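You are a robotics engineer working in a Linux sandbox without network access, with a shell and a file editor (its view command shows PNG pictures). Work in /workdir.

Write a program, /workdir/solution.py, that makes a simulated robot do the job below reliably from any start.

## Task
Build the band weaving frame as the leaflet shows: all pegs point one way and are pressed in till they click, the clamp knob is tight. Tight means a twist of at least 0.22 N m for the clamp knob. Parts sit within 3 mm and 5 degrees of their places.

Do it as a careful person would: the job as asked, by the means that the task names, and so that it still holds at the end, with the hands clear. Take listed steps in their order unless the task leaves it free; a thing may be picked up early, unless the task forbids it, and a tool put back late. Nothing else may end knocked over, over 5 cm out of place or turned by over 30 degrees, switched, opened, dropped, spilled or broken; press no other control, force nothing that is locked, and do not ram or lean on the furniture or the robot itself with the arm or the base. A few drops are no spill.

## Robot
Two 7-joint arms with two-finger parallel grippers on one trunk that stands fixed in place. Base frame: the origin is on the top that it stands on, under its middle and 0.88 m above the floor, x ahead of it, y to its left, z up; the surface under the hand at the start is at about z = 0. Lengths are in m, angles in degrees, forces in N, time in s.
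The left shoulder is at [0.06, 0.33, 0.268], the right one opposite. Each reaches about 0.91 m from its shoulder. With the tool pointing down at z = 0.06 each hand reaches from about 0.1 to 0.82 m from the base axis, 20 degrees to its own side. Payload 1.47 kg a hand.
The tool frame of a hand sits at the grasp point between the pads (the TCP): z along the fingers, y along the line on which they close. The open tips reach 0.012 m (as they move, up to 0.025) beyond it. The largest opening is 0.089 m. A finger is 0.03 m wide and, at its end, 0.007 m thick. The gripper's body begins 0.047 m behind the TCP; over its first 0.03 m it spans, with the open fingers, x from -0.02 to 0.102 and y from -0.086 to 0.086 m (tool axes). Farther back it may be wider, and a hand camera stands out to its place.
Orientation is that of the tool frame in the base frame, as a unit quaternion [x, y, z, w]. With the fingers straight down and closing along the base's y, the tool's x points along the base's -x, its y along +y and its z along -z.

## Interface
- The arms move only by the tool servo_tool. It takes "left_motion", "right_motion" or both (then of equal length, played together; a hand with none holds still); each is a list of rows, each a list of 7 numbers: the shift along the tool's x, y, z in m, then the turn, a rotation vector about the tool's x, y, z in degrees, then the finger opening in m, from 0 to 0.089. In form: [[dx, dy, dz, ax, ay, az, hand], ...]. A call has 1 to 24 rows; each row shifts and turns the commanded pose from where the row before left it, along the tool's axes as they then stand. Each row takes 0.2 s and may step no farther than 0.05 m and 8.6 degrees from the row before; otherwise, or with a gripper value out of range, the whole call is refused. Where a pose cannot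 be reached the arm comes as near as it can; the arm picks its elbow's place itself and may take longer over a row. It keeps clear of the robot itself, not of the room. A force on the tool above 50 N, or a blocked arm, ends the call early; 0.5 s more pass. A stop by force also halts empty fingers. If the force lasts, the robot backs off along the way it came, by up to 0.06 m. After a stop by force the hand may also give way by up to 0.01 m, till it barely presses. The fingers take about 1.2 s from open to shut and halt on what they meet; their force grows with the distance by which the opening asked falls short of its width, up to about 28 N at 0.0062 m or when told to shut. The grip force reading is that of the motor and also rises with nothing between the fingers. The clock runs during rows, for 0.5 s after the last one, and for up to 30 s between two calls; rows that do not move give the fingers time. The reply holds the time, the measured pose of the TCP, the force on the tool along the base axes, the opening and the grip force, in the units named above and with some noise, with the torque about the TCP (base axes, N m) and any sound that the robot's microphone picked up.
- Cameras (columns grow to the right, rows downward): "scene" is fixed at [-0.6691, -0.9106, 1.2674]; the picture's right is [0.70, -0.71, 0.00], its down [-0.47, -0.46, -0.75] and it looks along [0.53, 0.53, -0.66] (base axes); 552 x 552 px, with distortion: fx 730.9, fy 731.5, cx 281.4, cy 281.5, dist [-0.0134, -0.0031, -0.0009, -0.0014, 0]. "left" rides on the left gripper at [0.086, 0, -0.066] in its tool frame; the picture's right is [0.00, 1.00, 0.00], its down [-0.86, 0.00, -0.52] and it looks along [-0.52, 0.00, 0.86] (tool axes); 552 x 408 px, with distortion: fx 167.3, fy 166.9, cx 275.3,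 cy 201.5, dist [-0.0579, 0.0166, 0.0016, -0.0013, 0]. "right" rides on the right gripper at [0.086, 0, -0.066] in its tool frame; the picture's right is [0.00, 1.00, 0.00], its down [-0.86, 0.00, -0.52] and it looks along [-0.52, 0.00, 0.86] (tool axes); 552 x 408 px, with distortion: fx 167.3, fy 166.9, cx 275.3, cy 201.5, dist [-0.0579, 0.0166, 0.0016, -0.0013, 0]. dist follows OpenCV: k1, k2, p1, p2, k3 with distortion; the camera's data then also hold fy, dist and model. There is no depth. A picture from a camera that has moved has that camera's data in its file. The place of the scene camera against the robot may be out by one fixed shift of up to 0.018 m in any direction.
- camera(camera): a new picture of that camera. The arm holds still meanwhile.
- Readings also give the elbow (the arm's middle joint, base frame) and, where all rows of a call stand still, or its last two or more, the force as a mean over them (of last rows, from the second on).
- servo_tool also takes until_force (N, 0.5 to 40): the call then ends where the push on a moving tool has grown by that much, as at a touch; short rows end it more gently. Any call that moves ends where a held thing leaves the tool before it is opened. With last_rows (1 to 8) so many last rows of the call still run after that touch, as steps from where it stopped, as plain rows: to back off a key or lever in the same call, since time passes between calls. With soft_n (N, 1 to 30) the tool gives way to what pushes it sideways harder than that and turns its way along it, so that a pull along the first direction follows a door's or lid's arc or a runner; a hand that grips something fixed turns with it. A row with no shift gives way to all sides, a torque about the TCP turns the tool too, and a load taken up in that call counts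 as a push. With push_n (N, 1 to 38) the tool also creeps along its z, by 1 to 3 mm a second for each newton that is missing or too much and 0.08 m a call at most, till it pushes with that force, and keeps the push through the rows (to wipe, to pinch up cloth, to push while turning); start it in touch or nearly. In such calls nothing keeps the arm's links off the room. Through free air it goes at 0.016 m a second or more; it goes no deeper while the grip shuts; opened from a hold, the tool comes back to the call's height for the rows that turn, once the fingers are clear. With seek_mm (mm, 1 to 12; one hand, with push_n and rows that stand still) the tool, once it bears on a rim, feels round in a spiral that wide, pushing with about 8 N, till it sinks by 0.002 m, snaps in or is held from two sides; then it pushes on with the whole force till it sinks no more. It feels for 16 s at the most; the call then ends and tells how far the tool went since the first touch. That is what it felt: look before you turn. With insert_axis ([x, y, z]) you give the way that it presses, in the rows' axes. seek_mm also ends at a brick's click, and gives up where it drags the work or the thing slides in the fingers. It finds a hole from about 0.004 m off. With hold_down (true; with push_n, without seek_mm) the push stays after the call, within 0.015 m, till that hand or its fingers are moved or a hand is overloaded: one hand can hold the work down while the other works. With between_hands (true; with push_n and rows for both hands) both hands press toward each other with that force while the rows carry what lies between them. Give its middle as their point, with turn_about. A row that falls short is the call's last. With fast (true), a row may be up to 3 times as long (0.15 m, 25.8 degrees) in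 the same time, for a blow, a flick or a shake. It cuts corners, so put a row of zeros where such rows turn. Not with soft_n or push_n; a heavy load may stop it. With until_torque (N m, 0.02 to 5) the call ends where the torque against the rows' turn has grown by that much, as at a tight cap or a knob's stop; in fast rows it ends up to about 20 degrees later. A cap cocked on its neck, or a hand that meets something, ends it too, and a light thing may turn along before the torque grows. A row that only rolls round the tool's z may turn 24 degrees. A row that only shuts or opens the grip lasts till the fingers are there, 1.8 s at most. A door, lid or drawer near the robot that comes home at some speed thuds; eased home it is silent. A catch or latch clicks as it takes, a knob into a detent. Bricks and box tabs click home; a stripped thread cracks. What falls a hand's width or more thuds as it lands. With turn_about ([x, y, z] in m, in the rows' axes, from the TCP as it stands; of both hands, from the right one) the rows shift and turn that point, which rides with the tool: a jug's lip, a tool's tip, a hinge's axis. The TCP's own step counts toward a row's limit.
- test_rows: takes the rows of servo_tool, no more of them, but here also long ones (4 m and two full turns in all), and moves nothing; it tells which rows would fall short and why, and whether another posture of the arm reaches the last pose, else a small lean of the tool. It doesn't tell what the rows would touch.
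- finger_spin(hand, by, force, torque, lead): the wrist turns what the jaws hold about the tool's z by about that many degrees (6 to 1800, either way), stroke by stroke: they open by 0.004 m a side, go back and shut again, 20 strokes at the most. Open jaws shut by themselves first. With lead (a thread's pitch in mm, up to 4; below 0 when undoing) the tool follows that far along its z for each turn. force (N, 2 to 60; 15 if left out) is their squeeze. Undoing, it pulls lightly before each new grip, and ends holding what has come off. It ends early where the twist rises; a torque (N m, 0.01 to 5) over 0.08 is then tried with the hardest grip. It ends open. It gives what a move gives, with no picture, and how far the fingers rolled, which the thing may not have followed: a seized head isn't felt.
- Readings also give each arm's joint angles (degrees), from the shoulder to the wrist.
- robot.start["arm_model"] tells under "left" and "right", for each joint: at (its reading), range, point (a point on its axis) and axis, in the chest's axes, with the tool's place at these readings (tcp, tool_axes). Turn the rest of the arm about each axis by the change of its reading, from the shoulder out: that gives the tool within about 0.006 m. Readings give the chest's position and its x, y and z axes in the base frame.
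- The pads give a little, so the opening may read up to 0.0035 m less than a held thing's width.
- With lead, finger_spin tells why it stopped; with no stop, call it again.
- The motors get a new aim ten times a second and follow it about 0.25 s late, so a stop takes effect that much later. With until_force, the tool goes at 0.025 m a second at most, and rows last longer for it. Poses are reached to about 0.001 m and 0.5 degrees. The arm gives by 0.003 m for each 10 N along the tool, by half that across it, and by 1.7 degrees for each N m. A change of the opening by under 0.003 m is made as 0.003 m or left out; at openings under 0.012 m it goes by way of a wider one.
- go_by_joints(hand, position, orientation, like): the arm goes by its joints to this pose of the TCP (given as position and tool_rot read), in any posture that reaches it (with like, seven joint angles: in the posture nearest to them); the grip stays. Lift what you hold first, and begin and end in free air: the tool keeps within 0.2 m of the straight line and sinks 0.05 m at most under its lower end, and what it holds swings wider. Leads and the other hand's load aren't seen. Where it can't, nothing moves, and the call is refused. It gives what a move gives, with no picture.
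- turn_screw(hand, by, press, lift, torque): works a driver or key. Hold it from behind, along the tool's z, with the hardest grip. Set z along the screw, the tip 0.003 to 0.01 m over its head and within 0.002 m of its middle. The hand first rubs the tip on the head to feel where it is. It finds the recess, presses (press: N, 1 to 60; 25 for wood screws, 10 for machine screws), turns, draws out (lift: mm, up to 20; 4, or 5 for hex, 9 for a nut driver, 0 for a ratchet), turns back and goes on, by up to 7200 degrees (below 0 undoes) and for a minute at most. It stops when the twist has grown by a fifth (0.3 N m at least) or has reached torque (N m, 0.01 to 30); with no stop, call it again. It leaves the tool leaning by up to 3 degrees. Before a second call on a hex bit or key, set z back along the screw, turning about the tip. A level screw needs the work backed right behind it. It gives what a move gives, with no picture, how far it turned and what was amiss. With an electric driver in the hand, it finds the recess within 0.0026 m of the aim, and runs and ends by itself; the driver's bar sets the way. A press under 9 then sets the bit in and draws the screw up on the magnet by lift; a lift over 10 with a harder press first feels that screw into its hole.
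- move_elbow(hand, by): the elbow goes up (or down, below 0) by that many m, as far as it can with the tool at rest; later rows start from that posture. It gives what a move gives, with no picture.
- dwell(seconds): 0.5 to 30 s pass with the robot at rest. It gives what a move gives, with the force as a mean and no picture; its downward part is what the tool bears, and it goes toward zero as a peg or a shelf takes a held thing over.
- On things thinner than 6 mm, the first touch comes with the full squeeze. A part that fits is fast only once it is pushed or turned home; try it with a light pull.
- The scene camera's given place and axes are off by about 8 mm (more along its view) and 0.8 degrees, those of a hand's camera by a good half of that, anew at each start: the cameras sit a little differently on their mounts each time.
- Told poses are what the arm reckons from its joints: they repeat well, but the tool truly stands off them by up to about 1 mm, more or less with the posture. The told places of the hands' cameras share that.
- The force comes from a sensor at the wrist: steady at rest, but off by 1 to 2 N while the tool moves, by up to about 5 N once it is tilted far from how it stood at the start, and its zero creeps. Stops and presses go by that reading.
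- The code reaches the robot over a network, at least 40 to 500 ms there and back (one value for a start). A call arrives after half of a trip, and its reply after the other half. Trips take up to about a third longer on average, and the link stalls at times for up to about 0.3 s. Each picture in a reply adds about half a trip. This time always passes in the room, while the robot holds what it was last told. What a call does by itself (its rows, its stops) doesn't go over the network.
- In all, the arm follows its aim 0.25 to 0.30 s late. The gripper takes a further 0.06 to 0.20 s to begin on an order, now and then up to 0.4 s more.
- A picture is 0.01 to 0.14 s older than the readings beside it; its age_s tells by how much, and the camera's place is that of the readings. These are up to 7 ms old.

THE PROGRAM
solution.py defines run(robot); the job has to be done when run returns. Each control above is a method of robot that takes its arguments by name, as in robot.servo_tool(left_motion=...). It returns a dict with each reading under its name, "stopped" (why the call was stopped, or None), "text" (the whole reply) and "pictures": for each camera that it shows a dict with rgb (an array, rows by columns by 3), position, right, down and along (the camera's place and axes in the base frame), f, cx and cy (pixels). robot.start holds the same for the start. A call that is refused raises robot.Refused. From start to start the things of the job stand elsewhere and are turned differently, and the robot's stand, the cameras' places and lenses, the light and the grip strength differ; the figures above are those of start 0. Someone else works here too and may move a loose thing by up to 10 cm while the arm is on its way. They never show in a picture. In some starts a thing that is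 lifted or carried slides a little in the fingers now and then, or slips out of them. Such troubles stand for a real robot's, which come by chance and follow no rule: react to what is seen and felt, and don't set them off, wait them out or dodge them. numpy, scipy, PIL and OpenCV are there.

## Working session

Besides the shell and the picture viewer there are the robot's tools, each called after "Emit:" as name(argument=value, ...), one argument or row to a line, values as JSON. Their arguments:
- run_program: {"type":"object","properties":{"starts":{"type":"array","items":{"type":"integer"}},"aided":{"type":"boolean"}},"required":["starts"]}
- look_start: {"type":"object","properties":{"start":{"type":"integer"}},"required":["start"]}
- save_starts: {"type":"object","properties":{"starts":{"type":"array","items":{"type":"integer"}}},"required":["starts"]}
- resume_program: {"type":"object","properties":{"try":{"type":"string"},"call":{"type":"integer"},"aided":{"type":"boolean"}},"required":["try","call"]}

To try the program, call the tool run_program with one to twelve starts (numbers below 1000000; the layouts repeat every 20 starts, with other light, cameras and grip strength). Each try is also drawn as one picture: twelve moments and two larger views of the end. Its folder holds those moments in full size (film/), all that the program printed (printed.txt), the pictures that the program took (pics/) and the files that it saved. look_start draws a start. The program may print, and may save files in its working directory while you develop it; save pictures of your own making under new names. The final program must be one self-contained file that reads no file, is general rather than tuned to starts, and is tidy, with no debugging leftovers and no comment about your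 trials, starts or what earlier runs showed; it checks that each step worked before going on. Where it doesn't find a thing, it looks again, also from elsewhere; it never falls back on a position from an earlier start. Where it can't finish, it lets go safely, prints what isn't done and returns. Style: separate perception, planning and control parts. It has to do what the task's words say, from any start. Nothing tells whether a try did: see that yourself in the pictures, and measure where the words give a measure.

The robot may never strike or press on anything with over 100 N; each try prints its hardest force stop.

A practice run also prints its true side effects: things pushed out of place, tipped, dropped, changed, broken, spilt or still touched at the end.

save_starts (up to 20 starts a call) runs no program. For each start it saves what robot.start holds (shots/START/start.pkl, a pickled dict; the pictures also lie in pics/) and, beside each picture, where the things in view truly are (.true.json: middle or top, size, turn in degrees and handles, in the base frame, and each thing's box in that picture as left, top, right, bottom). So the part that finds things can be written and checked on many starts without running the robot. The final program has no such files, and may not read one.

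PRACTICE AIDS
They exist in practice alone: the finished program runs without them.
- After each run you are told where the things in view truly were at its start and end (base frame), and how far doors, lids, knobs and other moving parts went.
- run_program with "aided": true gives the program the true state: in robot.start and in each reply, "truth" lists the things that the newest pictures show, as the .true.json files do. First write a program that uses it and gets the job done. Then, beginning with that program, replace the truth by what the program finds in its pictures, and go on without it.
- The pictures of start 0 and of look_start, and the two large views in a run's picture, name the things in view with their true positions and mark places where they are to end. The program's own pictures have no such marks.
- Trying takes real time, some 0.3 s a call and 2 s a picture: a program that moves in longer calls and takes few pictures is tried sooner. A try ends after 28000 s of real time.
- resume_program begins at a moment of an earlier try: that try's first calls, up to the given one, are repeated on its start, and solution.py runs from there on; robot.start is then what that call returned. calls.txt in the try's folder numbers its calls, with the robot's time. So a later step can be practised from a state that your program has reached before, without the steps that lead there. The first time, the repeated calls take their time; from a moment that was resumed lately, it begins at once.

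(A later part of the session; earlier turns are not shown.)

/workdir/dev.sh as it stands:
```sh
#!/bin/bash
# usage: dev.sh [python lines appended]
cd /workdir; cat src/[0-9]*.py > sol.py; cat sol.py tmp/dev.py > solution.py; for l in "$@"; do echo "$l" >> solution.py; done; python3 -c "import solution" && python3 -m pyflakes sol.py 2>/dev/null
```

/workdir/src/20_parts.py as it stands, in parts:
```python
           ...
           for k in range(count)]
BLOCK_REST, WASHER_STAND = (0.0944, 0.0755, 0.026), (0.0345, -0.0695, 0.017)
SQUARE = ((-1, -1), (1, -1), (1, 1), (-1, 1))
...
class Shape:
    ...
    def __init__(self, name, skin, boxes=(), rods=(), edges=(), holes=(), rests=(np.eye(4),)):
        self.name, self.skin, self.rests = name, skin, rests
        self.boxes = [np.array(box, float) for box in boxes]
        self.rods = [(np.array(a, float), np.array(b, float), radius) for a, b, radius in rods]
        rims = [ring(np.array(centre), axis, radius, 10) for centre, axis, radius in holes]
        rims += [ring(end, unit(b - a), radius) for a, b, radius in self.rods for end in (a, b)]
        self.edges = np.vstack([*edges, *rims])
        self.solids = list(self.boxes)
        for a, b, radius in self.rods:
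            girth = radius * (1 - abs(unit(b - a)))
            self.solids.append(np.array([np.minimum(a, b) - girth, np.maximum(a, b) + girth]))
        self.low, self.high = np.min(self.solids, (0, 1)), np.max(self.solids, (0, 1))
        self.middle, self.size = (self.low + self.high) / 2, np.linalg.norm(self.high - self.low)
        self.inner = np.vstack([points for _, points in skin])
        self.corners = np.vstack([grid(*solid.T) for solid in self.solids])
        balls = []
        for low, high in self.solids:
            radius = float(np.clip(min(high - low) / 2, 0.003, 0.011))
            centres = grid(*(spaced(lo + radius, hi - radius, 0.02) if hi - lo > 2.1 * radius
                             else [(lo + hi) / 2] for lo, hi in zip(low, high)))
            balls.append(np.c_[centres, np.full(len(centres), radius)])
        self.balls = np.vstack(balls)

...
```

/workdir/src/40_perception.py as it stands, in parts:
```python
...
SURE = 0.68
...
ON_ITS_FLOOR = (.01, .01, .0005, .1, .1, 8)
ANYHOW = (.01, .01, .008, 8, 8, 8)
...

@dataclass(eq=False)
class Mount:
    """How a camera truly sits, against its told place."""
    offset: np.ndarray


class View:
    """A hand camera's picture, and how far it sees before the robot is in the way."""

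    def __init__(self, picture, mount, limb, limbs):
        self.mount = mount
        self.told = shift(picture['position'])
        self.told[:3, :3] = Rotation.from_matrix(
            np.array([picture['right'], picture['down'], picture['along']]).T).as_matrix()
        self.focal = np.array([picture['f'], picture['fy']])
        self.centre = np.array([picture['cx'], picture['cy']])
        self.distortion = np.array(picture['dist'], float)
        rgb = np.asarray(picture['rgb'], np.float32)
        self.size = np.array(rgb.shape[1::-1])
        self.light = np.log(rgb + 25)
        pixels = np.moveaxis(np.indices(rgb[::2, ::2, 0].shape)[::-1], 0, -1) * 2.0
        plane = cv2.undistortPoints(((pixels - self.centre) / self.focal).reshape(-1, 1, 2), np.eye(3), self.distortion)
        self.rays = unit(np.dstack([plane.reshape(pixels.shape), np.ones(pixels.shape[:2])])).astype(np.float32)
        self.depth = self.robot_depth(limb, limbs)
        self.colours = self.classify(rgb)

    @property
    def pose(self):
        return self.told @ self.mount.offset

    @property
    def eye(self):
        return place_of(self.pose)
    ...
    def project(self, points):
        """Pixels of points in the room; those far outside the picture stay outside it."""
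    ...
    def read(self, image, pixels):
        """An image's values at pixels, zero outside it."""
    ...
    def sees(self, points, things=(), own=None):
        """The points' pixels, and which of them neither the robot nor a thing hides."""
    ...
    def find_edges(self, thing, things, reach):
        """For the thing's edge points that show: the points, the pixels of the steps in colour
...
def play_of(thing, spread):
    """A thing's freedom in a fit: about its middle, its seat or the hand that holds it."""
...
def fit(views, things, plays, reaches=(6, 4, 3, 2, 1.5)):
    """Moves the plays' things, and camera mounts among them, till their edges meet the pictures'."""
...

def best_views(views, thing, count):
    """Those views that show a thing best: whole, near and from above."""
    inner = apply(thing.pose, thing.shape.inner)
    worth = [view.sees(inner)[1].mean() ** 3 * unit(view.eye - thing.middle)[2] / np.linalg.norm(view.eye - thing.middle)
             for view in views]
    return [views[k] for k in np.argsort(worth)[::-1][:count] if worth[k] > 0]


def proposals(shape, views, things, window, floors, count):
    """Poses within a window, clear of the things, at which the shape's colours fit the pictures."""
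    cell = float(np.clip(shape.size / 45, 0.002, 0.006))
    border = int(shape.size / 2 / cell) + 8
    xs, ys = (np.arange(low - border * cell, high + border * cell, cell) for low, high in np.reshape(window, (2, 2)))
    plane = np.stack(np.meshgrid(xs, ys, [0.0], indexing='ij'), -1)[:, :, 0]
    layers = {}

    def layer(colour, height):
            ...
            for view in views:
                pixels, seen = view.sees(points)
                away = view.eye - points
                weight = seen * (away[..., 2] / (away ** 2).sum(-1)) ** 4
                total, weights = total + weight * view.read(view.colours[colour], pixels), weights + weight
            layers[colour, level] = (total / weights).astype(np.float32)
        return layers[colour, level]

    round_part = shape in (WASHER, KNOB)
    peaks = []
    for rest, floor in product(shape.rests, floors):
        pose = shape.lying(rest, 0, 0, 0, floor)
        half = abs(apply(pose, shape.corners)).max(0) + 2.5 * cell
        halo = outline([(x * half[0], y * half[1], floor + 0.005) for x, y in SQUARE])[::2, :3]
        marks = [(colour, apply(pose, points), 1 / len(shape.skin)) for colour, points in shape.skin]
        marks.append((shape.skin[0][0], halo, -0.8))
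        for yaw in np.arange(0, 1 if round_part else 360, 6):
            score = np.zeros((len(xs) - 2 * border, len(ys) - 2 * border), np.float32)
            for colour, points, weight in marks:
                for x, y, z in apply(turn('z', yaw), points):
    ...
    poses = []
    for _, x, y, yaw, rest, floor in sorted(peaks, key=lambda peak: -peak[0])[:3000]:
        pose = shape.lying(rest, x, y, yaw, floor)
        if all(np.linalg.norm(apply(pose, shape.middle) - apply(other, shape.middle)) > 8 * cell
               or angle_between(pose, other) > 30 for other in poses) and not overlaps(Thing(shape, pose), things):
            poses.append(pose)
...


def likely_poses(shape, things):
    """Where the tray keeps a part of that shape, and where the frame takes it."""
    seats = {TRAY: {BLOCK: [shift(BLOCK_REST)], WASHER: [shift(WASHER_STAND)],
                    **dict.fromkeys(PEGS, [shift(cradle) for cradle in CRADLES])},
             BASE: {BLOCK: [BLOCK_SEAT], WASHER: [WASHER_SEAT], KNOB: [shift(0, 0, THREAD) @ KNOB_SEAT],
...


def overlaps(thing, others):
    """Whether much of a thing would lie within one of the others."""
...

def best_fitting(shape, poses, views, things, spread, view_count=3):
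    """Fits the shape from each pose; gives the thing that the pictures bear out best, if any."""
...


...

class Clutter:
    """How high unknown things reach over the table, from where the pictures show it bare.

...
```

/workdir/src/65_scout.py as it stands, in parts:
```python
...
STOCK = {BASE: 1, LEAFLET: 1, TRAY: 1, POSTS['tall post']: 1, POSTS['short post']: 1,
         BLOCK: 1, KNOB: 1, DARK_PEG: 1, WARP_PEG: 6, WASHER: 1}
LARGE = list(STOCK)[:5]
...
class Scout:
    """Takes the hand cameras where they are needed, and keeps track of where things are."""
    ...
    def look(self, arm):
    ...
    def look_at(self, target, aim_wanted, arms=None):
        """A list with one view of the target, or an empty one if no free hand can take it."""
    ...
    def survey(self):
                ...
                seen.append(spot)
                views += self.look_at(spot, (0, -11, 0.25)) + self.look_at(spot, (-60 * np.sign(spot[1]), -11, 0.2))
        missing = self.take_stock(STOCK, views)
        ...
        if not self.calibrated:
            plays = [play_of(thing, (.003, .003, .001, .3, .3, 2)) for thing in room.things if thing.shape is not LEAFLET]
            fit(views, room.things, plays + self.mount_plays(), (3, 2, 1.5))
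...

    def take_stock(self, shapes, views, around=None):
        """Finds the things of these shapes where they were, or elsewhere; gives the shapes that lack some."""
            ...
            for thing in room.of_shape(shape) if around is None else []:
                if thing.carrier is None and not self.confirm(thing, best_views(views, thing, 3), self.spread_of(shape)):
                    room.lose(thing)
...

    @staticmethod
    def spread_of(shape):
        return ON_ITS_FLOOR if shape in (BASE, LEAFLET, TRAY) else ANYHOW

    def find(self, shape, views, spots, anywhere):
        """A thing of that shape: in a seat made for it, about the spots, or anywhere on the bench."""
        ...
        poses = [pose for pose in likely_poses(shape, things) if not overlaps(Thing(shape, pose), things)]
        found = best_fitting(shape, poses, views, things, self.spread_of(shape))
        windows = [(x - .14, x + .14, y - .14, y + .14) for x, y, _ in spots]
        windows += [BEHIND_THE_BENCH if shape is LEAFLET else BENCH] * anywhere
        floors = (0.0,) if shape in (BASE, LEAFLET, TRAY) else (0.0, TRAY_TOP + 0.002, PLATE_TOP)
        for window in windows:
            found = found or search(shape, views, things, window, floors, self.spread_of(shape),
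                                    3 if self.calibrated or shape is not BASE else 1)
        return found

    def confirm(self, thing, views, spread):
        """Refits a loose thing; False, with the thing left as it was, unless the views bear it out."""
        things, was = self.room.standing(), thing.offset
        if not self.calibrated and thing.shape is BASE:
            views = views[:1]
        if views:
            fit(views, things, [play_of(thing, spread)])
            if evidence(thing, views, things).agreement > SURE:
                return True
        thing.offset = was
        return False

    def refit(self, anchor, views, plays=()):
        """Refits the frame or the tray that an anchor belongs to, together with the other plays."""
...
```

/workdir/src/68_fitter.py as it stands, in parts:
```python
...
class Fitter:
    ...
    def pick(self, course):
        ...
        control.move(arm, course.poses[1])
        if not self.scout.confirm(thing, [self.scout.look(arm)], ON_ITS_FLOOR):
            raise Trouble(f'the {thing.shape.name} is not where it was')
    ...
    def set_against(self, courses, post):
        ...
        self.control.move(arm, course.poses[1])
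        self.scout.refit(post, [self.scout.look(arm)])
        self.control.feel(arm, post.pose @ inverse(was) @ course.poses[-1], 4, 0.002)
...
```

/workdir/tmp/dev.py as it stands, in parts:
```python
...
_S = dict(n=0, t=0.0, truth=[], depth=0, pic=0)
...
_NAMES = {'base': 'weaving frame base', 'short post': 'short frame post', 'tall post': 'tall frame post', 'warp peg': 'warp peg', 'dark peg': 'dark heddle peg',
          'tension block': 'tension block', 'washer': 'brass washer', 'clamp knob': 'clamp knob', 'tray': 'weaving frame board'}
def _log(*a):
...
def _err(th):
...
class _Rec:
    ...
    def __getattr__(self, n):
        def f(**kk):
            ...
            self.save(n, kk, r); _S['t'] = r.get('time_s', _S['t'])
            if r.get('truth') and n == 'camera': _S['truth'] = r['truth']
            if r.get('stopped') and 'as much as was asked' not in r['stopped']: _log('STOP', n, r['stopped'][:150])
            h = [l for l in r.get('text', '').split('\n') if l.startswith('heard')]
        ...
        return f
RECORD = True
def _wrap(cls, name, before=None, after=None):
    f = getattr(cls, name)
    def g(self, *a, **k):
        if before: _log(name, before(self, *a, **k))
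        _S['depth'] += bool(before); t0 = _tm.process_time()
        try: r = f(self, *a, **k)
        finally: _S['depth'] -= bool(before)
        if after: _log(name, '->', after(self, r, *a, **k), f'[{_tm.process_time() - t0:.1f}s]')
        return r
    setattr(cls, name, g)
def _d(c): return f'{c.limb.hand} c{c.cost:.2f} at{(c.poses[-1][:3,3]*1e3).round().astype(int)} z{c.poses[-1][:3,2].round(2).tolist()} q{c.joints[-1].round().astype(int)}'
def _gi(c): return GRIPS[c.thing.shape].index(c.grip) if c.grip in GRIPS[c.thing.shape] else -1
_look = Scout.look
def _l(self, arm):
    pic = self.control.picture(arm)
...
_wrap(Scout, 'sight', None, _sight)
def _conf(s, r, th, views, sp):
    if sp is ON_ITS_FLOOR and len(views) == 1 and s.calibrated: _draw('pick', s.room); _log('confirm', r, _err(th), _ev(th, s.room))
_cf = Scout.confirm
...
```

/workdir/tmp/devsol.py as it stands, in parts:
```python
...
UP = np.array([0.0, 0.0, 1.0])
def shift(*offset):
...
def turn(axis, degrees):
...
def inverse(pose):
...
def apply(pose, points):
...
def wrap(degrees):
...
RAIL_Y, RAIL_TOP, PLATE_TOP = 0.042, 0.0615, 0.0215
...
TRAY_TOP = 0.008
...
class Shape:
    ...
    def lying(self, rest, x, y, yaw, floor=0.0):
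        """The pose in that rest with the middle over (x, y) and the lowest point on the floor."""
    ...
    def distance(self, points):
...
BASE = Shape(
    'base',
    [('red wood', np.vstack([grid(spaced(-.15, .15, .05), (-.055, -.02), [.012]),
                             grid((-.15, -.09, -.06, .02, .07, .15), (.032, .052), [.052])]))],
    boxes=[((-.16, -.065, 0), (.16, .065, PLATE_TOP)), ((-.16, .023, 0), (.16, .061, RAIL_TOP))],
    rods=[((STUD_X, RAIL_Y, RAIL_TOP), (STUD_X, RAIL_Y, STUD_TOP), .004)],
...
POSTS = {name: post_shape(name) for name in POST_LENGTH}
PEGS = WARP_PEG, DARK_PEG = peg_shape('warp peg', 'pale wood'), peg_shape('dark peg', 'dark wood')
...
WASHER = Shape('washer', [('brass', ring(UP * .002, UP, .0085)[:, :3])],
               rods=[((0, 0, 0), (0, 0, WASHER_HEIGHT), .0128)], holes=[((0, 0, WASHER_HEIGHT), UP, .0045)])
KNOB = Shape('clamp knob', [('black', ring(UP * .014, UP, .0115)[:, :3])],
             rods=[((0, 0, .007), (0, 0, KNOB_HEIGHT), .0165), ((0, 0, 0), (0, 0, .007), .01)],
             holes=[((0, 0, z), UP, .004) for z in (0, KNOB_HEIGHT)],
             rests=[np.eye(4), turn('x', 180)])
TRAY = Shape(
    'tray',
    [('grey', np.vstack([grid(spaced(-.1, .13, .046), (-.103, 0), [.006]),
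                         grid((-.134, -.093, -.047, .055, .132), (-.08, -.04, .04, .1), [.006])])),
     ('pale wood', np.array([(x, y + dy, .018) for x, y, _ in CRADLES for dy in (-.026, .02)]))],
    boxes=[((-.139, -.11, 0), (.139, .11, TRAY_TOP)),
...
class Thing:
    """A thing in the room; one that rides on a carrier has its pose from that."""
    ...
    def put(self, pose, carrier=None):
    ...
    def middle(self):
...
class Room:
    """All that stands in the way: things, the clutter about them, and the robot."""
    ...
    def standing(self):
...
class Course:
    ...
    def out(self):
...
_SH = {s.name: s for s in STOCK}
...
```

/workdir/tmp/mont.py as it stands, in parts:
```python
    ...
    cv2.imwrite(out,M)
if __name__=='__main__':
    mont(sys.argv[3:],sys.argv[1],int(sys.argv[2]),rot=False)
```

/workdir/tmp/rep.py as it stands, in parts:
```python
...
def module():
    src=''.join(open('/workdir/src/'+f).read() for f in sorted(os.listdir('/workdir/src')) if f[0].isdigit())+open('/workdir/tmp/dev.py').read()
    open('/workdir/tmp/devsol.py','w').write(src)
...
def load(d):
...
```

```bash
cd /workdir && python3 - <<'E'
p='src/40_perception.py'; s=open(p).read()
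old=s[s.index("@dataclass\nclass Evidence"):s.index("def best_views")]
new='''@dataclass
class Evidence:
    """How many of a thing's edge points were looked for and found, how closely they lie in sum,
    and how its colours agree."""
    sought: int
    found: int
    closeness: float
    colour: float

    @property
    def agreement(self):
        return self.found / max(self.sought, 8) * min(1.0, 0.2 + self.colour)

    @property
    def weight(self):
        return (2 * self.closeness - self.sought) * self.colour


def evidence(thing, views, things):
    misses, colours = [], []
    others = [other for other in things if other is not thing]
    for view in views:
        local, found, normals, good = view.find_edges(thing, others + [thing], 1.5)
        misses.extend(np.where(good, ((view.project(apply(thing.pose, local)) - found) * normals).sum(1), np.inf))
        for colour, points in thing.shape.skin:
            pixels, seen = view.sees(apply(thing.pose, points), others)
            colours.extend(view.read(view.colours[colour], pixels[seen]))
    return Evidence(len(misses), int(np.isfinite(misses).sum()), float(np.exp(-0.4 * np.square(misses)).sum()),
                    float(np.mean(colours)) if colours else 0.0)


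'''
s=s.replace(old,new)
old=s[s.index("def best_fitting"):s.index("class Clutter")]
new='''def lookalikes(thing):
    """Things that would show much the same outline: it turned over or end for end, or the other post."""
    shape = thing.shape
    if shape not in (*POSTS.values(), *PEGS):
        return []
    turns = [np.eye(4)] + [turn(axis, 180) for axis in ('z' if shape in PEGS else 'xyz')]
    return [Thing(other, thing.pose @ shift(shape.middle + UP * along) @ half_turn @ shift(-other.middle))
            for other in ([shape] if shape in PEGS else POSTS.values()) for half_turn in turns
            for along in {other.middle[2] - shape.middle[2], shape.middle[2] - other.middle[2]}]


def identify(thing, views, things):
    """The thing, or a lookalike of it that the pictures bear out better."""
    others = [other for other in things if other is not thing]
    best, most = thing, evidence(thing, views, others).weight + 2
    for rival in lookalikes(thing)[0 if thing.shape in PEGS else None:]:
        fit(views, others + [rival], [play_of(rival, ON_ITS_FLOOR)], (3, 1.5))
        weight = evidence(rival, views, others).weight
        if weight > most:
            best, most = rival, weight
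    return best


def settle(thing, views, things):
    """Fits a loose thing as it rests, or lying anyhow if the pictures bear that out far better."""
    others = [other for other in things if other is not thing]
    large = thing.shape.size > 0.25
    fit(views, others + [thing], [play_of(thing, ON_ITS_FLOOR)], (9, 7, 5, 4, 3, 2, 1.5)[0 if large else 2:])
    seen = evidence(thing, views, others)
    if not large and seen.agreement > 0.25:
        free = Thing(thing.shape, thing.pose)
        fit(views, others + [free], [play_of(free, ANYHOW)])
        freely = evidence(free, views, others)
        if freely.closeness / max(freely.sought, 1) > seen.closeness / max(seen.sought, 1) + 0.1:
            thing.put(free.pose)
            return freely
    return seen


def best_fitting(shape, poses, views, things, view_count=3):
    """Fits the shape from each pose; gives the thing that the pictures bear out best, if any."""
    fitted = []
    for pose in poses:
        thing = Thing(shape, pose)
        near = best_views(views, thing, view_count)
        if near:
            seen = settle(thing, near, things)
            if seen.agreement > 0.8 * SURE and not overlaps(thing, things):
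                fitted.append((seen.weight, thing, near))
    tried = []
    for _, thing, near in sorted(fitted, key=lambda entry: -entry[0]):
        if not overlaps(thing, tried):
            thing = identify(thing, near, things)
            if thing.shape is shape and evidence(thing, near, things).agreement > SURE:
                return thing
            tried.append(thing)
    return None


def search(shape, views, things, window, view_count=3):
    """A thing of that shape within the window (x0, x1, y0, y1), other than the known things."""
    return best_fitting(shape, proposals(shape, views, things, window, 6 + 2 * len(shape.rests)),
                        views, things, view_count)


'''
new=new.replace("lookalikes(thing)[0 if thing.shape in PEGS else None:]","lookalikes(thing)")
s=s.replace(old,new)
s=s.replace('''def proposals(shape, views, things, window, floors, count):''','''def floor_under(x, y, things):
    """The height of the tray or the base's plate at a spot, else that of the table."""
    for thing in things:
        if thing.shape in (TRAY, BASE) and thing.shape.distance(apply(inverse(thing.pose), (x, y, 0.004))) < 0:
            return TRAY_TOP if thing.shape is TRAY else PLATE_TOP
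    return 0.0


def proposals(shape, views, things, window, count):''')
s=s.replace('''    round_part = shape in (WASHER, KNOB)
''','''    round_part = shape in (WASHER, KNOB)
    floors = (0.0,) if shape.size > 0.25 else (0.0, TRAY_TOP, PLATE_TOP)
''')
s=s.replace('''        pose = shape.lying(rest, x, y, yaw, floor)
        if all(np.linalg''','''        pose = shape.lying(rest, x, y, yaw, floor if len(floors) == 1 else floor_under(x, y, things))
        if all(np.linalg''')
open(p,'w').write(s)

p='src/65_scout.py'; s=open(p).read()
s=s.replace("self.confirm(thing, best_views(views, thing, 3), self.spread_of(shape))","self.confirm(thing, best_views(views, thing, 3))")
old=s[s.index("    @staticmethod\n    def spread_of"):s.index("    def find(")]
s=s.replace(old,"")
s=s.replace("found = best_fitting(shape, poses, views, things, self.spread_of(shape))","found = best_fitting(shape, poses, views, things)")
old=s[s.index("        floors = (0.0,) if"):s.index("    def refit(")]
new='''        for window in windows:
            found = found or search(shape, views, things, window, 3 if self.calibrated or shape is not BASE else 1)
        return found

    def confirm(self, thing, views):
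        """Refits a loose thing; False, with the thing left as it was, unless the views bear it out."""
        things, was = self.room.standing(), thing.offset
        if not self.calibrated and thing.shape is BASE:
            views = views[:1]
        if views and settle(thing, views, things).agreement > SURE:
            seen = identify(thing, views, things)
            if seen.shape is thing.shape:
                thing.put(seen.pose)
                return True
        thing.offset = was
        return False

'''
s=s.replace(old,new)
s=s.replace("self.look_at(spot, (-60 * np.sign(spot[1]), -11, 0.2))","self.look_at(spot, (-60 * np.sign(spot[1]), 15, 0.2))")
s=s.replace("play_of(thing, (.003, .003, .001, .3, .3, 2))","play_of(thing, (.003, .003, .0003, .1, .1, 2))")
open(p,'w').write(s)
p='src/68_fitter.py'; s=open(p).read()
s=s.replace("[self.scout.look(arm)], ON_ITS_FLOOR)","[self.scout.look(arm)])")
open(p,'w').write(s)

p='tmp/dev.py'; s=open(p).read()
s=s.replace("""def _conf(s, r, th, views, sp):
    if sp is ON_ITS_FLOOR and len(views) == 1 and s.calibrated:""","""def _conf(s, r, th, views):
    if len(views) == 1 and s.calibrated and _S['job'].surveyed:""")
s=s.replace("""            if r.get('truth') and n == 'camera': _S['truth'] = r['truth']
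""","""            if r.get('truth'): _moved(r['truth']); _S['truth'] = r['truth']
""")
s=s.replace("RECORD = True\n","""RECORD = True
def _moved(truth):
    job = _S.get('job'); known = _S.setdefault('known', {})
    held = [t for t in job.room.things if isinstance(t.carrier, Limb)] if job else []
    for name in {t['name'] for t in truth if 'centre' in t}:
        now = [t for t in truth if t['name'] == name]; old = known.setdefault(name, [])
        for t in now:
            c = np.array(t['centre'])
            if any(_NAMES.get(h.shape.name) == name and np.linalg.norm(h.middle - c) < .03 for h in held):
                old[:] = [o for o in old if np.linalg.norm(o[0] - c) > .025 and name == 'warp peg'] + [(c, t['yaw'], t.get('tilt'))]; continue
            k = min(range(len(old)), key=lambda k: np.linalg.norm(old[k][0] - c), default=None)
            if k is None or name == 'warp peg' and np.linalg.norm(old[k][0] - c) > .03: old.append((c, t['yaw'], t.get('tilt'))); continue
            if np.linalg.norm(old[k][0] - c) > .0021 or abs(wrap(old[k][1] - t['yaw'])) > 1.5 and name not in ('clamp knob', 'brass washer'):
                _log('MOVED', name, ((c - old[k][0]) * 1e3).round(), 'to', (c * 1e3).round(), 'yaw', old[k][1], t['yaw'], 'tilt', t.get('tilt')); old[k] = (c, t['yaw'], t.get('tilt'))
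""")
open(p,'w').write(s)
E
cat > tmp/t4.py <<'E'
import rep,numpy as np,sys,time
M=rep.module()
for d in sys.argv[1:]:
    V,mounts,arms=rep.views(M,d); import pickle,glob
    S=pickle.load(open(sorted(glob.glob(f'/workdir/runs/{d}/s0*.pkl'))[0],'rb'))
    for h in mounts: mounts[h].offset=S['mounts'][h]
    V=[v for v in V if v.n<=S['n']][-21:]
    V=[v for v in V if [t['centre'] for t in v.truth if t['name']=='weaving frame base'][:1] in ([],[t['centre'] for t in V[-5].truth if t['name']=='weaving frame base'][:1])]
    M._S['truth']=[t for v in V for t in v.truth]
    class C: pass
    c=C(); c.arms=arms; c.room=M.Room(arms); sc=M.Scout(c,None); sc.calibrated=True
    M._log=lambda *a: None; M._S['job']=c; c.surveyed=False
    t0=time.time(); print(d,len(V),[s.name for s in sc.take_stock(M.STOCK,V)],round(time.time()-t0))
    for t in c.room.things:
        e=M.evidence(t,M.best_views(V,t,3),c.room.things); near=M.best_views(V,t,3)
        rv=sorted([round(M.evidence(r,near,[o for o in c.room.things if o is not t]).weight) for r in M.lookalikes(t)])[::-1][:3]
        print('  ',M._err(t),f'{e.agreement:.2f} w{e.weight:.0f}',rv)
E
cd tmp && python3 t4.py 025_start1 025_start4 025_start14 025_start18
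```

```text
025_start1 17 [] 21
   base err[-0.5  0.7 -0.2] yaw 82.0/82.0 tilt 0 0.99 w337 []
   leaflet@[512  49 132] 0.93 w73 []
   tray err[-0.5 -1.7 -0. ] yaw -89.3/-89.0 tilt 0 0.95 w86 []
   tall post err[ 0.6 -0.4  0.2] yaw -80.8/-81.0 tilt 0 1.00 w190 [190, 131, 131]
   short post err[ 0.7 -0.3  0.2] yaw -83.1/-83.0 tilt 0 1.00 w199 [199, 143, 143]
   tension block err[-0.2 -0.3  1.3] yaw -89.4/-89.0 tilt 0 0.97 w188 []
   clamp knob err[-1.4 -1.1  0.2] yaw -0.0/-89.0 tilt 0 1.00 w71 []
   dark peg err[ 0.2 -0.1  0.6] yaw -89.0/-89.0 tilt 90 0.98 w125 [125, 65]
   warp peg err[-0.3  0.   0.6] yaw -89.3/-89.0 tilt 90 0.94 w128 [128, 66]
   warp peg err[-0.1 -0.4  0.3] yaw -89.3/-89.0 tilt 90 0.99 w127 [127, 31]
   warp peg err[-0.3  0.2  1. ] yaw -89.5/-89.0 tilt 90 0.94 w119 [119, 60]
   warp peg err[-0.5 -0.6  0.5] yaw -89.2/-89.0 tilt 90 0.93 w109 [109, 32]
   warp peg err[-0.4 -0.5  0.8] yaw -89.2/-89.0 tilt 90 0.97 w99 [99, 21]
   warp peg err[ 0.5 -0.3  0.4] yaw -89.3/-89.0 tilt 90 0.95 w92 [92, 35]
   washer err[-0.8 -0.1 -0.4] yaw -87.9/-89.0 tilt 0 1.00 w69 []
025_start4 17 [] 20
   base err[-0.8 -0.4  0.1] yaw 124.2/124.0 tilt 0 0.94 w228 []
   leaflet@[512 142 133] 0.77 w49 []
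   tray err[-0.3 -1.4  0.6] yaw -86.3/-86.0 tilt 0 0.96 w97 []
   tall post err[ 1.5 -0.8  0.1] yaw -96.4/-96.0 tilt 0 0.90 w105 [105, 95, 95]
   short post err[ 0.5 -0.4  1.2] yaw 94.8/95.0 tilt 0 0.90 w116 [116, 105, 105]
   tension block err[0.1 0.2 1. ] yaw -86.2/-86.0 tilt 0 0.99 w203 []
   clamp knob err[-1.  -0.7  0.2] yaw -0.0/-86.0 tilt 0 1.00 w85 []
   dark peg err[-0.6  0.7  1. ] yaw -86.2/-86.0 tilt 90 0.98 w144 [144, 84]
   warp peg err[0.2 0.4 0.8] yaw -86.3/-86.0 tilt 90 0.97 w132 [132, 48]
   warp peg err[-0.3  0.7  1. ] yaw -86.5/-86.0 tilt 90 0.94 w127 [127, 71]
   warp peg err[0.2 0.2 0.9] yaw -86.4/-86.0 tilt 90 0.97 w122 [122, 47]
   warp peg err[0.5 0.7 0.7] yaw -86.2/-86.0 tilt 90 0.97 w119 [119, 38]
   warp peg err[0.2 0.5 0.9] yaw -86.0/-86.0 tilt 90 0.97 w113 [113, 31]
   warp peg err[-0.3  1.   1.1] yaw -86.4/-86.0 tilt 90 0.91 w111 [111, 64]
   washer err[0.  0.3 0. ] yaw -86.6/-86.0 tilt 0 1.00 w68 []
025_start14 21 ['clamp knob'] 31
   base err[ 0.6 -0.3 -0.4] yaw -83.8/-84.0 tilt 0 0.97 w338 []
   leaflet@[511 144 133] 0.93 w48 []
   tray err[ 0.9 -2.  -0.2] yaw -87.4/-87.0 tilt 0 0.99 w106 []
   tall post err[ 1.  -0.5  0.1] yaw -96.6/-97.0 tilt 0 0.90 w121 [121, 104, 104]
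   short post err[1.3 0.2 1. ] yaw -85.3/-85.0 tilt 0 0.97 w172 [172, 144, 144]
   tension block err[ 0.3 -0.9  0.3] yaw 89.6/90.0 tilt 0 0.98 w187 []
   dark peg err[ 0.5 -0.9  0.2] yaw -87.3/-87.0 tilt 90 0.92 w119 [119, 84]
   warp peg err[ 0.6 -0.8  0.2] yaw -87.3/-87.0 tilt 90 0.98 w137 [137, 77]
   warp peg err[ 1.  -1.   0.3] yaw -87.5/-87.0 tilt 90 0.94 w131 [131, 78]
   warp peg err[ 0.4 -1.2  0.2] yaw -87.2/-87.0 tilt 90 0.98 w125 [125, 48]
   warp peg err[ 0.5 -1.3  0.1] yaw -87.3/-87.0 tilt 90 0.96 w125 [125, 38]
   warp peg err[ 0.2 -1.2  0.2] yaw -87.1/-87.0 tilt 90 0.96 w118 [118, 41]
   warp peg err[ 0.8 -1.5  0.1] yaw -87.3/-87.0 tilt 90 0.95 w117 [117, 56]
   washer err[ 0.6 -1.4 -0.9] yaw -87.4/-87.0 tilt 0 0.94 w58 []
025_start18 17 ['tray', 'tension block', 'warp peg'] 49
   base err[-0.6  0.1  0.4] yaw 4.8/5.0 tilt 0 0.98 w333 []
   leaflet@[513 143 133] 0.86 w51 []
   tall post err[0.  0.7 0.9] yaw -77.2/-77.0 tilt 0 0.98 w200 [200, 138, 138]
   short post err[-0.3  0.2  2. ] yaw 92.5/93.0 tilt 0 0.98 w173 [173, 128, 128]
   clamp knob err[-2.  -1.5 -4.1] yaw -0.6/-90.0 tilt 0 0.78 w30 []
   dark peg err[-0.1  1.6 -0.4] yaw -90.5/-90.0 tilt 90 0.84 w97 [97, 65]
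   warp peg err[ 0.6  0.6 -2.4] yaw -89.6/-90.0 tilt 90 0.94 w105 [105, 24]
   warp peg err[0.5 1.6 0.7] yaw -89.6/-90.0 tilt 90 0.93 w103 [103, 36]
   warp peg err[0.  1.4 1. ] yaw -89.6/-90.0 tilt 90 0.90 w99 [99, 33]
   warp peg err[ 0.8  2.4 -1.2] yaw -89.1/-90.0 tilt 90 0.94 w95 [95, 47]
   washer err[-2.   0.2 -6.9] yaw 0.0/-90.0 tilt 0 1.00 w67 []
```

```bash
cd /workdir/tmp && cat > t5.py <<'E'
import rep,numpy as np,sys,time,pickle,glob
M=rep.module()
from mont import mont
def setup(d,last=21):
    V,mounts,arms=rep.views(M,d)
    S=pickle.load(open(sorted(glob.glob(f'/workdir/runs/{d}/s0*.pkl'))[0],'rb'))
    for h in mounts: mounts[h].offset=S['mounts'][h]
    V=[v for v in V if v.n<=S['n']][-last:]
    M._S['truth']=[t for v in V for t in v.truth]; M._log=lambda *a: None
    T=[M.Thing(M._SH[n],o) for n,o,c in S['things']]
    return V,T
if __name__=='__main__':
  for d,name in (('025_start18','tray'),('025_start14','clamp knob')):
    V,T=setup(d); th=[t for t in T if t.shape.name==name][0]; order=list(M.STOCK)
    things=[t for t in T if order.index(t.shape)<order.index(th.shape)]
    near=M.best_views(V,th,3); print(d,M._err(th),M.evidence(th,near,things),[v.n for v in near])
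    for p in M.proposals(th.shape,V,things,M.BENCH,6+2*len(th.shape.rests)):
        t=M.Thing(th.shape,p); near=M.best_views(V,t,3); e0=M._err(t); e=M.settle(t,near,things); print('  ',e0[:45],'->',M._err(t)[:60],round(e.agreement,2),round(e.colour,2),round(e.weight),M.overlaps(t,things))
E
python3 t5.py
```

```text
025_start18 tray err[0.4 0.  0.2] yaw -90.0/-90.0 tilt 0 Evidence(sought=173, found=123, closeness=101.31343640768964, colour=0.7915963530540466) [68, 66, 25]
   tray err[0. 3. 0.] yaw -90.0/-90.0 tilt 0 -> tray err[0.1 1.2 0.5] yaw -90.0/-90.0 tilt 0 0.67 0.8 27 False
   tray err[-6. 51.  0.] yaw -90.0/-90.0 tilt 0 -> tray err[ 0.3 44.7  0.2] yaw -90.3/-90.0 tilt 0 0.38 0.61 -21 False
   tray err[6. 3. 0.] yaw 90.0/-90.0 tilt 0 -> tray err[0.1 1.5 0.4] yaw 90.0/-90.0 tilt 0 0.51 0.56 19 False
   tray err[-6. 51.  0.] yaw 90.0/-90.0 tilt 0 -> tray err[ 0.3 44.6  0.2] yaw 89.8/-90.0 tilt 0 0.38 0.59 -20 False
   tray err[60.  3.  0.] yaw -90.0/-90.0 tilt 0 -> tray err[55.7  0.8  0.2] yaw -90.0/-90.0 tilt 0 0.36 0.66 -31 False
   tray err[-60.   9.   0.] yaw -90.0/-90.0 tilt -> tray err[-59.8   1.    0.3] yaw -89.0/-90.0 tilt 0 0.2 0.55 -48 False
   tray err[  6. -87.   0.] yaw -90.0/-90.0 tilt -> tray err[  0.3 -98.5  -0. ] yaw -89.8/-90.0 tilt 0 0.31 0.44 -16 False
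   tray err[ 30. -51.   0.] yaw 0.0/-90.0 tilt 0 -> tray err[ 27.8 -41.6  -0.6] yaw 0.3/-90.0 tilt 0 0.34 0.35 2 False
025_start14 clamp knob err[ 1.2 -0.9  1.2] yaw 0.8/-87.0 tilt 0 Evidence(sought=105, found=105, closeness=91.38394859401247, colour=0.991653323173523) [116, 114, 135]
   clamp knob err[119. 154.   0.] yaw 0.0/-87.0  -> clamp knob err[113.3 157.3   0.1] yaw 0.0/-87.0 tilt 0 0.36 0.8 -63 False
   clamp knob err[119. 154.   0.] yaw 0.0/-87.0  -> clamp knob err[116.3 155.9  -0. ] yaw 0.0/-87.0 tilt 0 0.46 0.83 -25 False
   clamp knob err[121. 110.   0.] yaw 0.0/-87.0  -> clamp knob err[115.7 110.3   0. ] yaw 0.0/-87.0 tilt 0 0.3 0.84 -81 False
   clamp knob err[113. 196.   0.] yaw 0.0/-87.0  -> clamp knob err[110.4 200.8  -0. ] yaw 0.0/-87.0 tilt 0 0.41 0.67 -16 False
   clamp knob err[121. 110.   0.] yaw 0.0/-87.0  -> clamp knob err[125.5 111.1  -0. ] yaw 0.0/-87.0 tilt 0 0.41 0.85 -32 False
   clamp knob err[119. 206.   0.] yaw 0.0/-87.0  -> clamp knob err[118.1 203.9   0.1] yaw 0.0/-87.0 tilt 0 0.24 0.67 -69 False
   clamp knob err[ 203. -894.   -8.] yaw 0.0/-87 -> clamp knob err[ 205.8 -897.9   -8. ] yaw 0.0/-87.0 tilt 0 0.3 0.25 0 False
   clamp knob err[ 1. -4.  0.] yaw 0.0/-87.0 til -> clamp knob err[ 0.7 -1.2  0.2] yaw -0.0/-87.0 tilt 0 0.51 0.93 -31 False
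   clamp knob err[  7. 152.   0.] yaw 0.0/-87.0  -> clamp knob err[  8.6 153.2   0. ] yaw 0.0/-87.0 tilt 0 0.33 0.73 -60 False
   clamp knob err[  5. 148.   0.] yaw 0.0/-87.0  -> clamp knob err[  9.8 150.7   0. ] yaw -0.0/-87.0 tilt 0 0.52 0.72 -4 False
```

```bash
cd /workdir && python3 - <<'E'
p='src/20_parts.py'; s=open(p).read()
s=s.replace("BLOCK_REST, WASHER_STAND = (0.0944, 0.0755, 0.026), (0.0345, -0.0695, 0.017)","BLOCK_REST, WASHER_STAND, KNOB_REST = (0.0944, 0.0755, 0.026), (0.0345, -0.0695, 0.017), (0.1045, -0.0695, TRAY_TOP)")
s=s.replace("        self.inner = np.vstack(","        self.large = self.size > 0.25\n        self.inner = np.vstack(")
open(p,'w').write(s)
p='src/40_perception.py'; s=open(p).read()
s=s.replace("WASHER: [shift(WASHER_STAND)],\n","WASHER: [shift(WASHER_STAND)], KNOB: [shift(KNOB_REST)],\n")
s=s.replace("    large = thing.shape.size > 0.25\n","    large = thing.shape.large\n").replace("if shape.size > 0.25 else (0.0, TRAY","if shape.large else (0.0, TRAY")
s=s.replace("evidence(thing, near, things).agreement > SURE:\n                return thing","evidence(thing, near, things).agreement > sure_of(shape):\n                return thing")
s=s.replace("seen.agreement > 0.8 * SURE and","seen.agreement > 0.8 * sure_of(shape) and")
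s=s.replace("window, 6 + 2 * len(shape.rests)),","window, 8 if shape.large else 20),")
s=s.replace('''def best_views(''','''def sure_of(shape):
    """The agreement that bears a thing out; other things may well hide some of a large one."""
    return 0.8 * SURE if shape.large else SURE


def best_views(''')
open(p,'w').write(s)
p='src/65_scout.py'; s=open(p).read()
s=s.replace("settle(thing, views, things).agreement > SURE:","settle(thing, views, things).agreement > sure_of(thing.shape):")
s=s.replace("BLOCK: 1, KNOB: 1, DARK_PEG: 1, WARP_PEG: 6, WASHER: 1}","BLOCK: 1, DARK_PEG: 1, WARP_PEG: 6, KNOB: 1, WASHER: 1}")
open(p,'w').write(s)
E
cd tmp && python3 t4.py 025_start14 025_start18 | grep -v peg; cd ..; ./dev.sh STOP_AFTER=5 VERBOSE=True
```

```text
025_start14 21 [] 28
   base err[ 0.6 -0.3 -0.4] yaw -83.8/-84.0 tilt 0 0.97 w338 []
   leaflet@[511 144 133] 0.93 w48 []
   tray err[ 0.9 -2.  -0.2] yaw -87.4/-87.0 tilt 0 0.99 w107 []
   tall post err[ 1.  -0.5  0.1] yaw -96.6/-97.0 tilt 0 0.90 w121 [121, 104, 104]
   short post err[1.3 0.2 1. ] yaw -85.3/-85.0 tilt 0 0.97 w172 [172, 144, 144]
   tension block err[ 0.3 -0.9  0.3] yaw 89.6/90.0 tilt 0 0.98 w187 []
   clamp knob err[ 0.7 -1.4  0.2] yaw -87.4/-87.0 tilt 0 0.98 w75 []
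   washer err[ 0.6 -1.4 -0.9] yaw -87.4/-87.0 tilt 0 0.94 w58 []
025_start18 17 [] 25
   base err[-0.6  0.1  0.4] yaw 4.8/5.0 tilt 0 0.98 w333 []
   leaflet@[513 143 133] 0.86 w51 []
   tray err[0.1 1.2 0.5] yaw -90.0/-90.0 tilt 0 0.82 w59 []
   tall post err[0.  0.7 0.9] yaw -77.2/-77.0 tilt 0 0.98 w200 [200, 138, 138]
   short post err[-0.3  0.2  2. ] yaw 92.5/93.0 tilt 0 0.98 w173 [173, 128, 128]
   tension block err[0.6 0.9 0.2] yaw 81.1/81.0 tilt 0 0.95 w164 []
   clamp knob err[-0.4  1.2  0.4] yaw -92.0/-90.0 tilt 0 1.00 w74 []
   washer err[0.2 1.3 0. ] yaw -94.8/-90.0 tilt 0 0.99 w65 []
```

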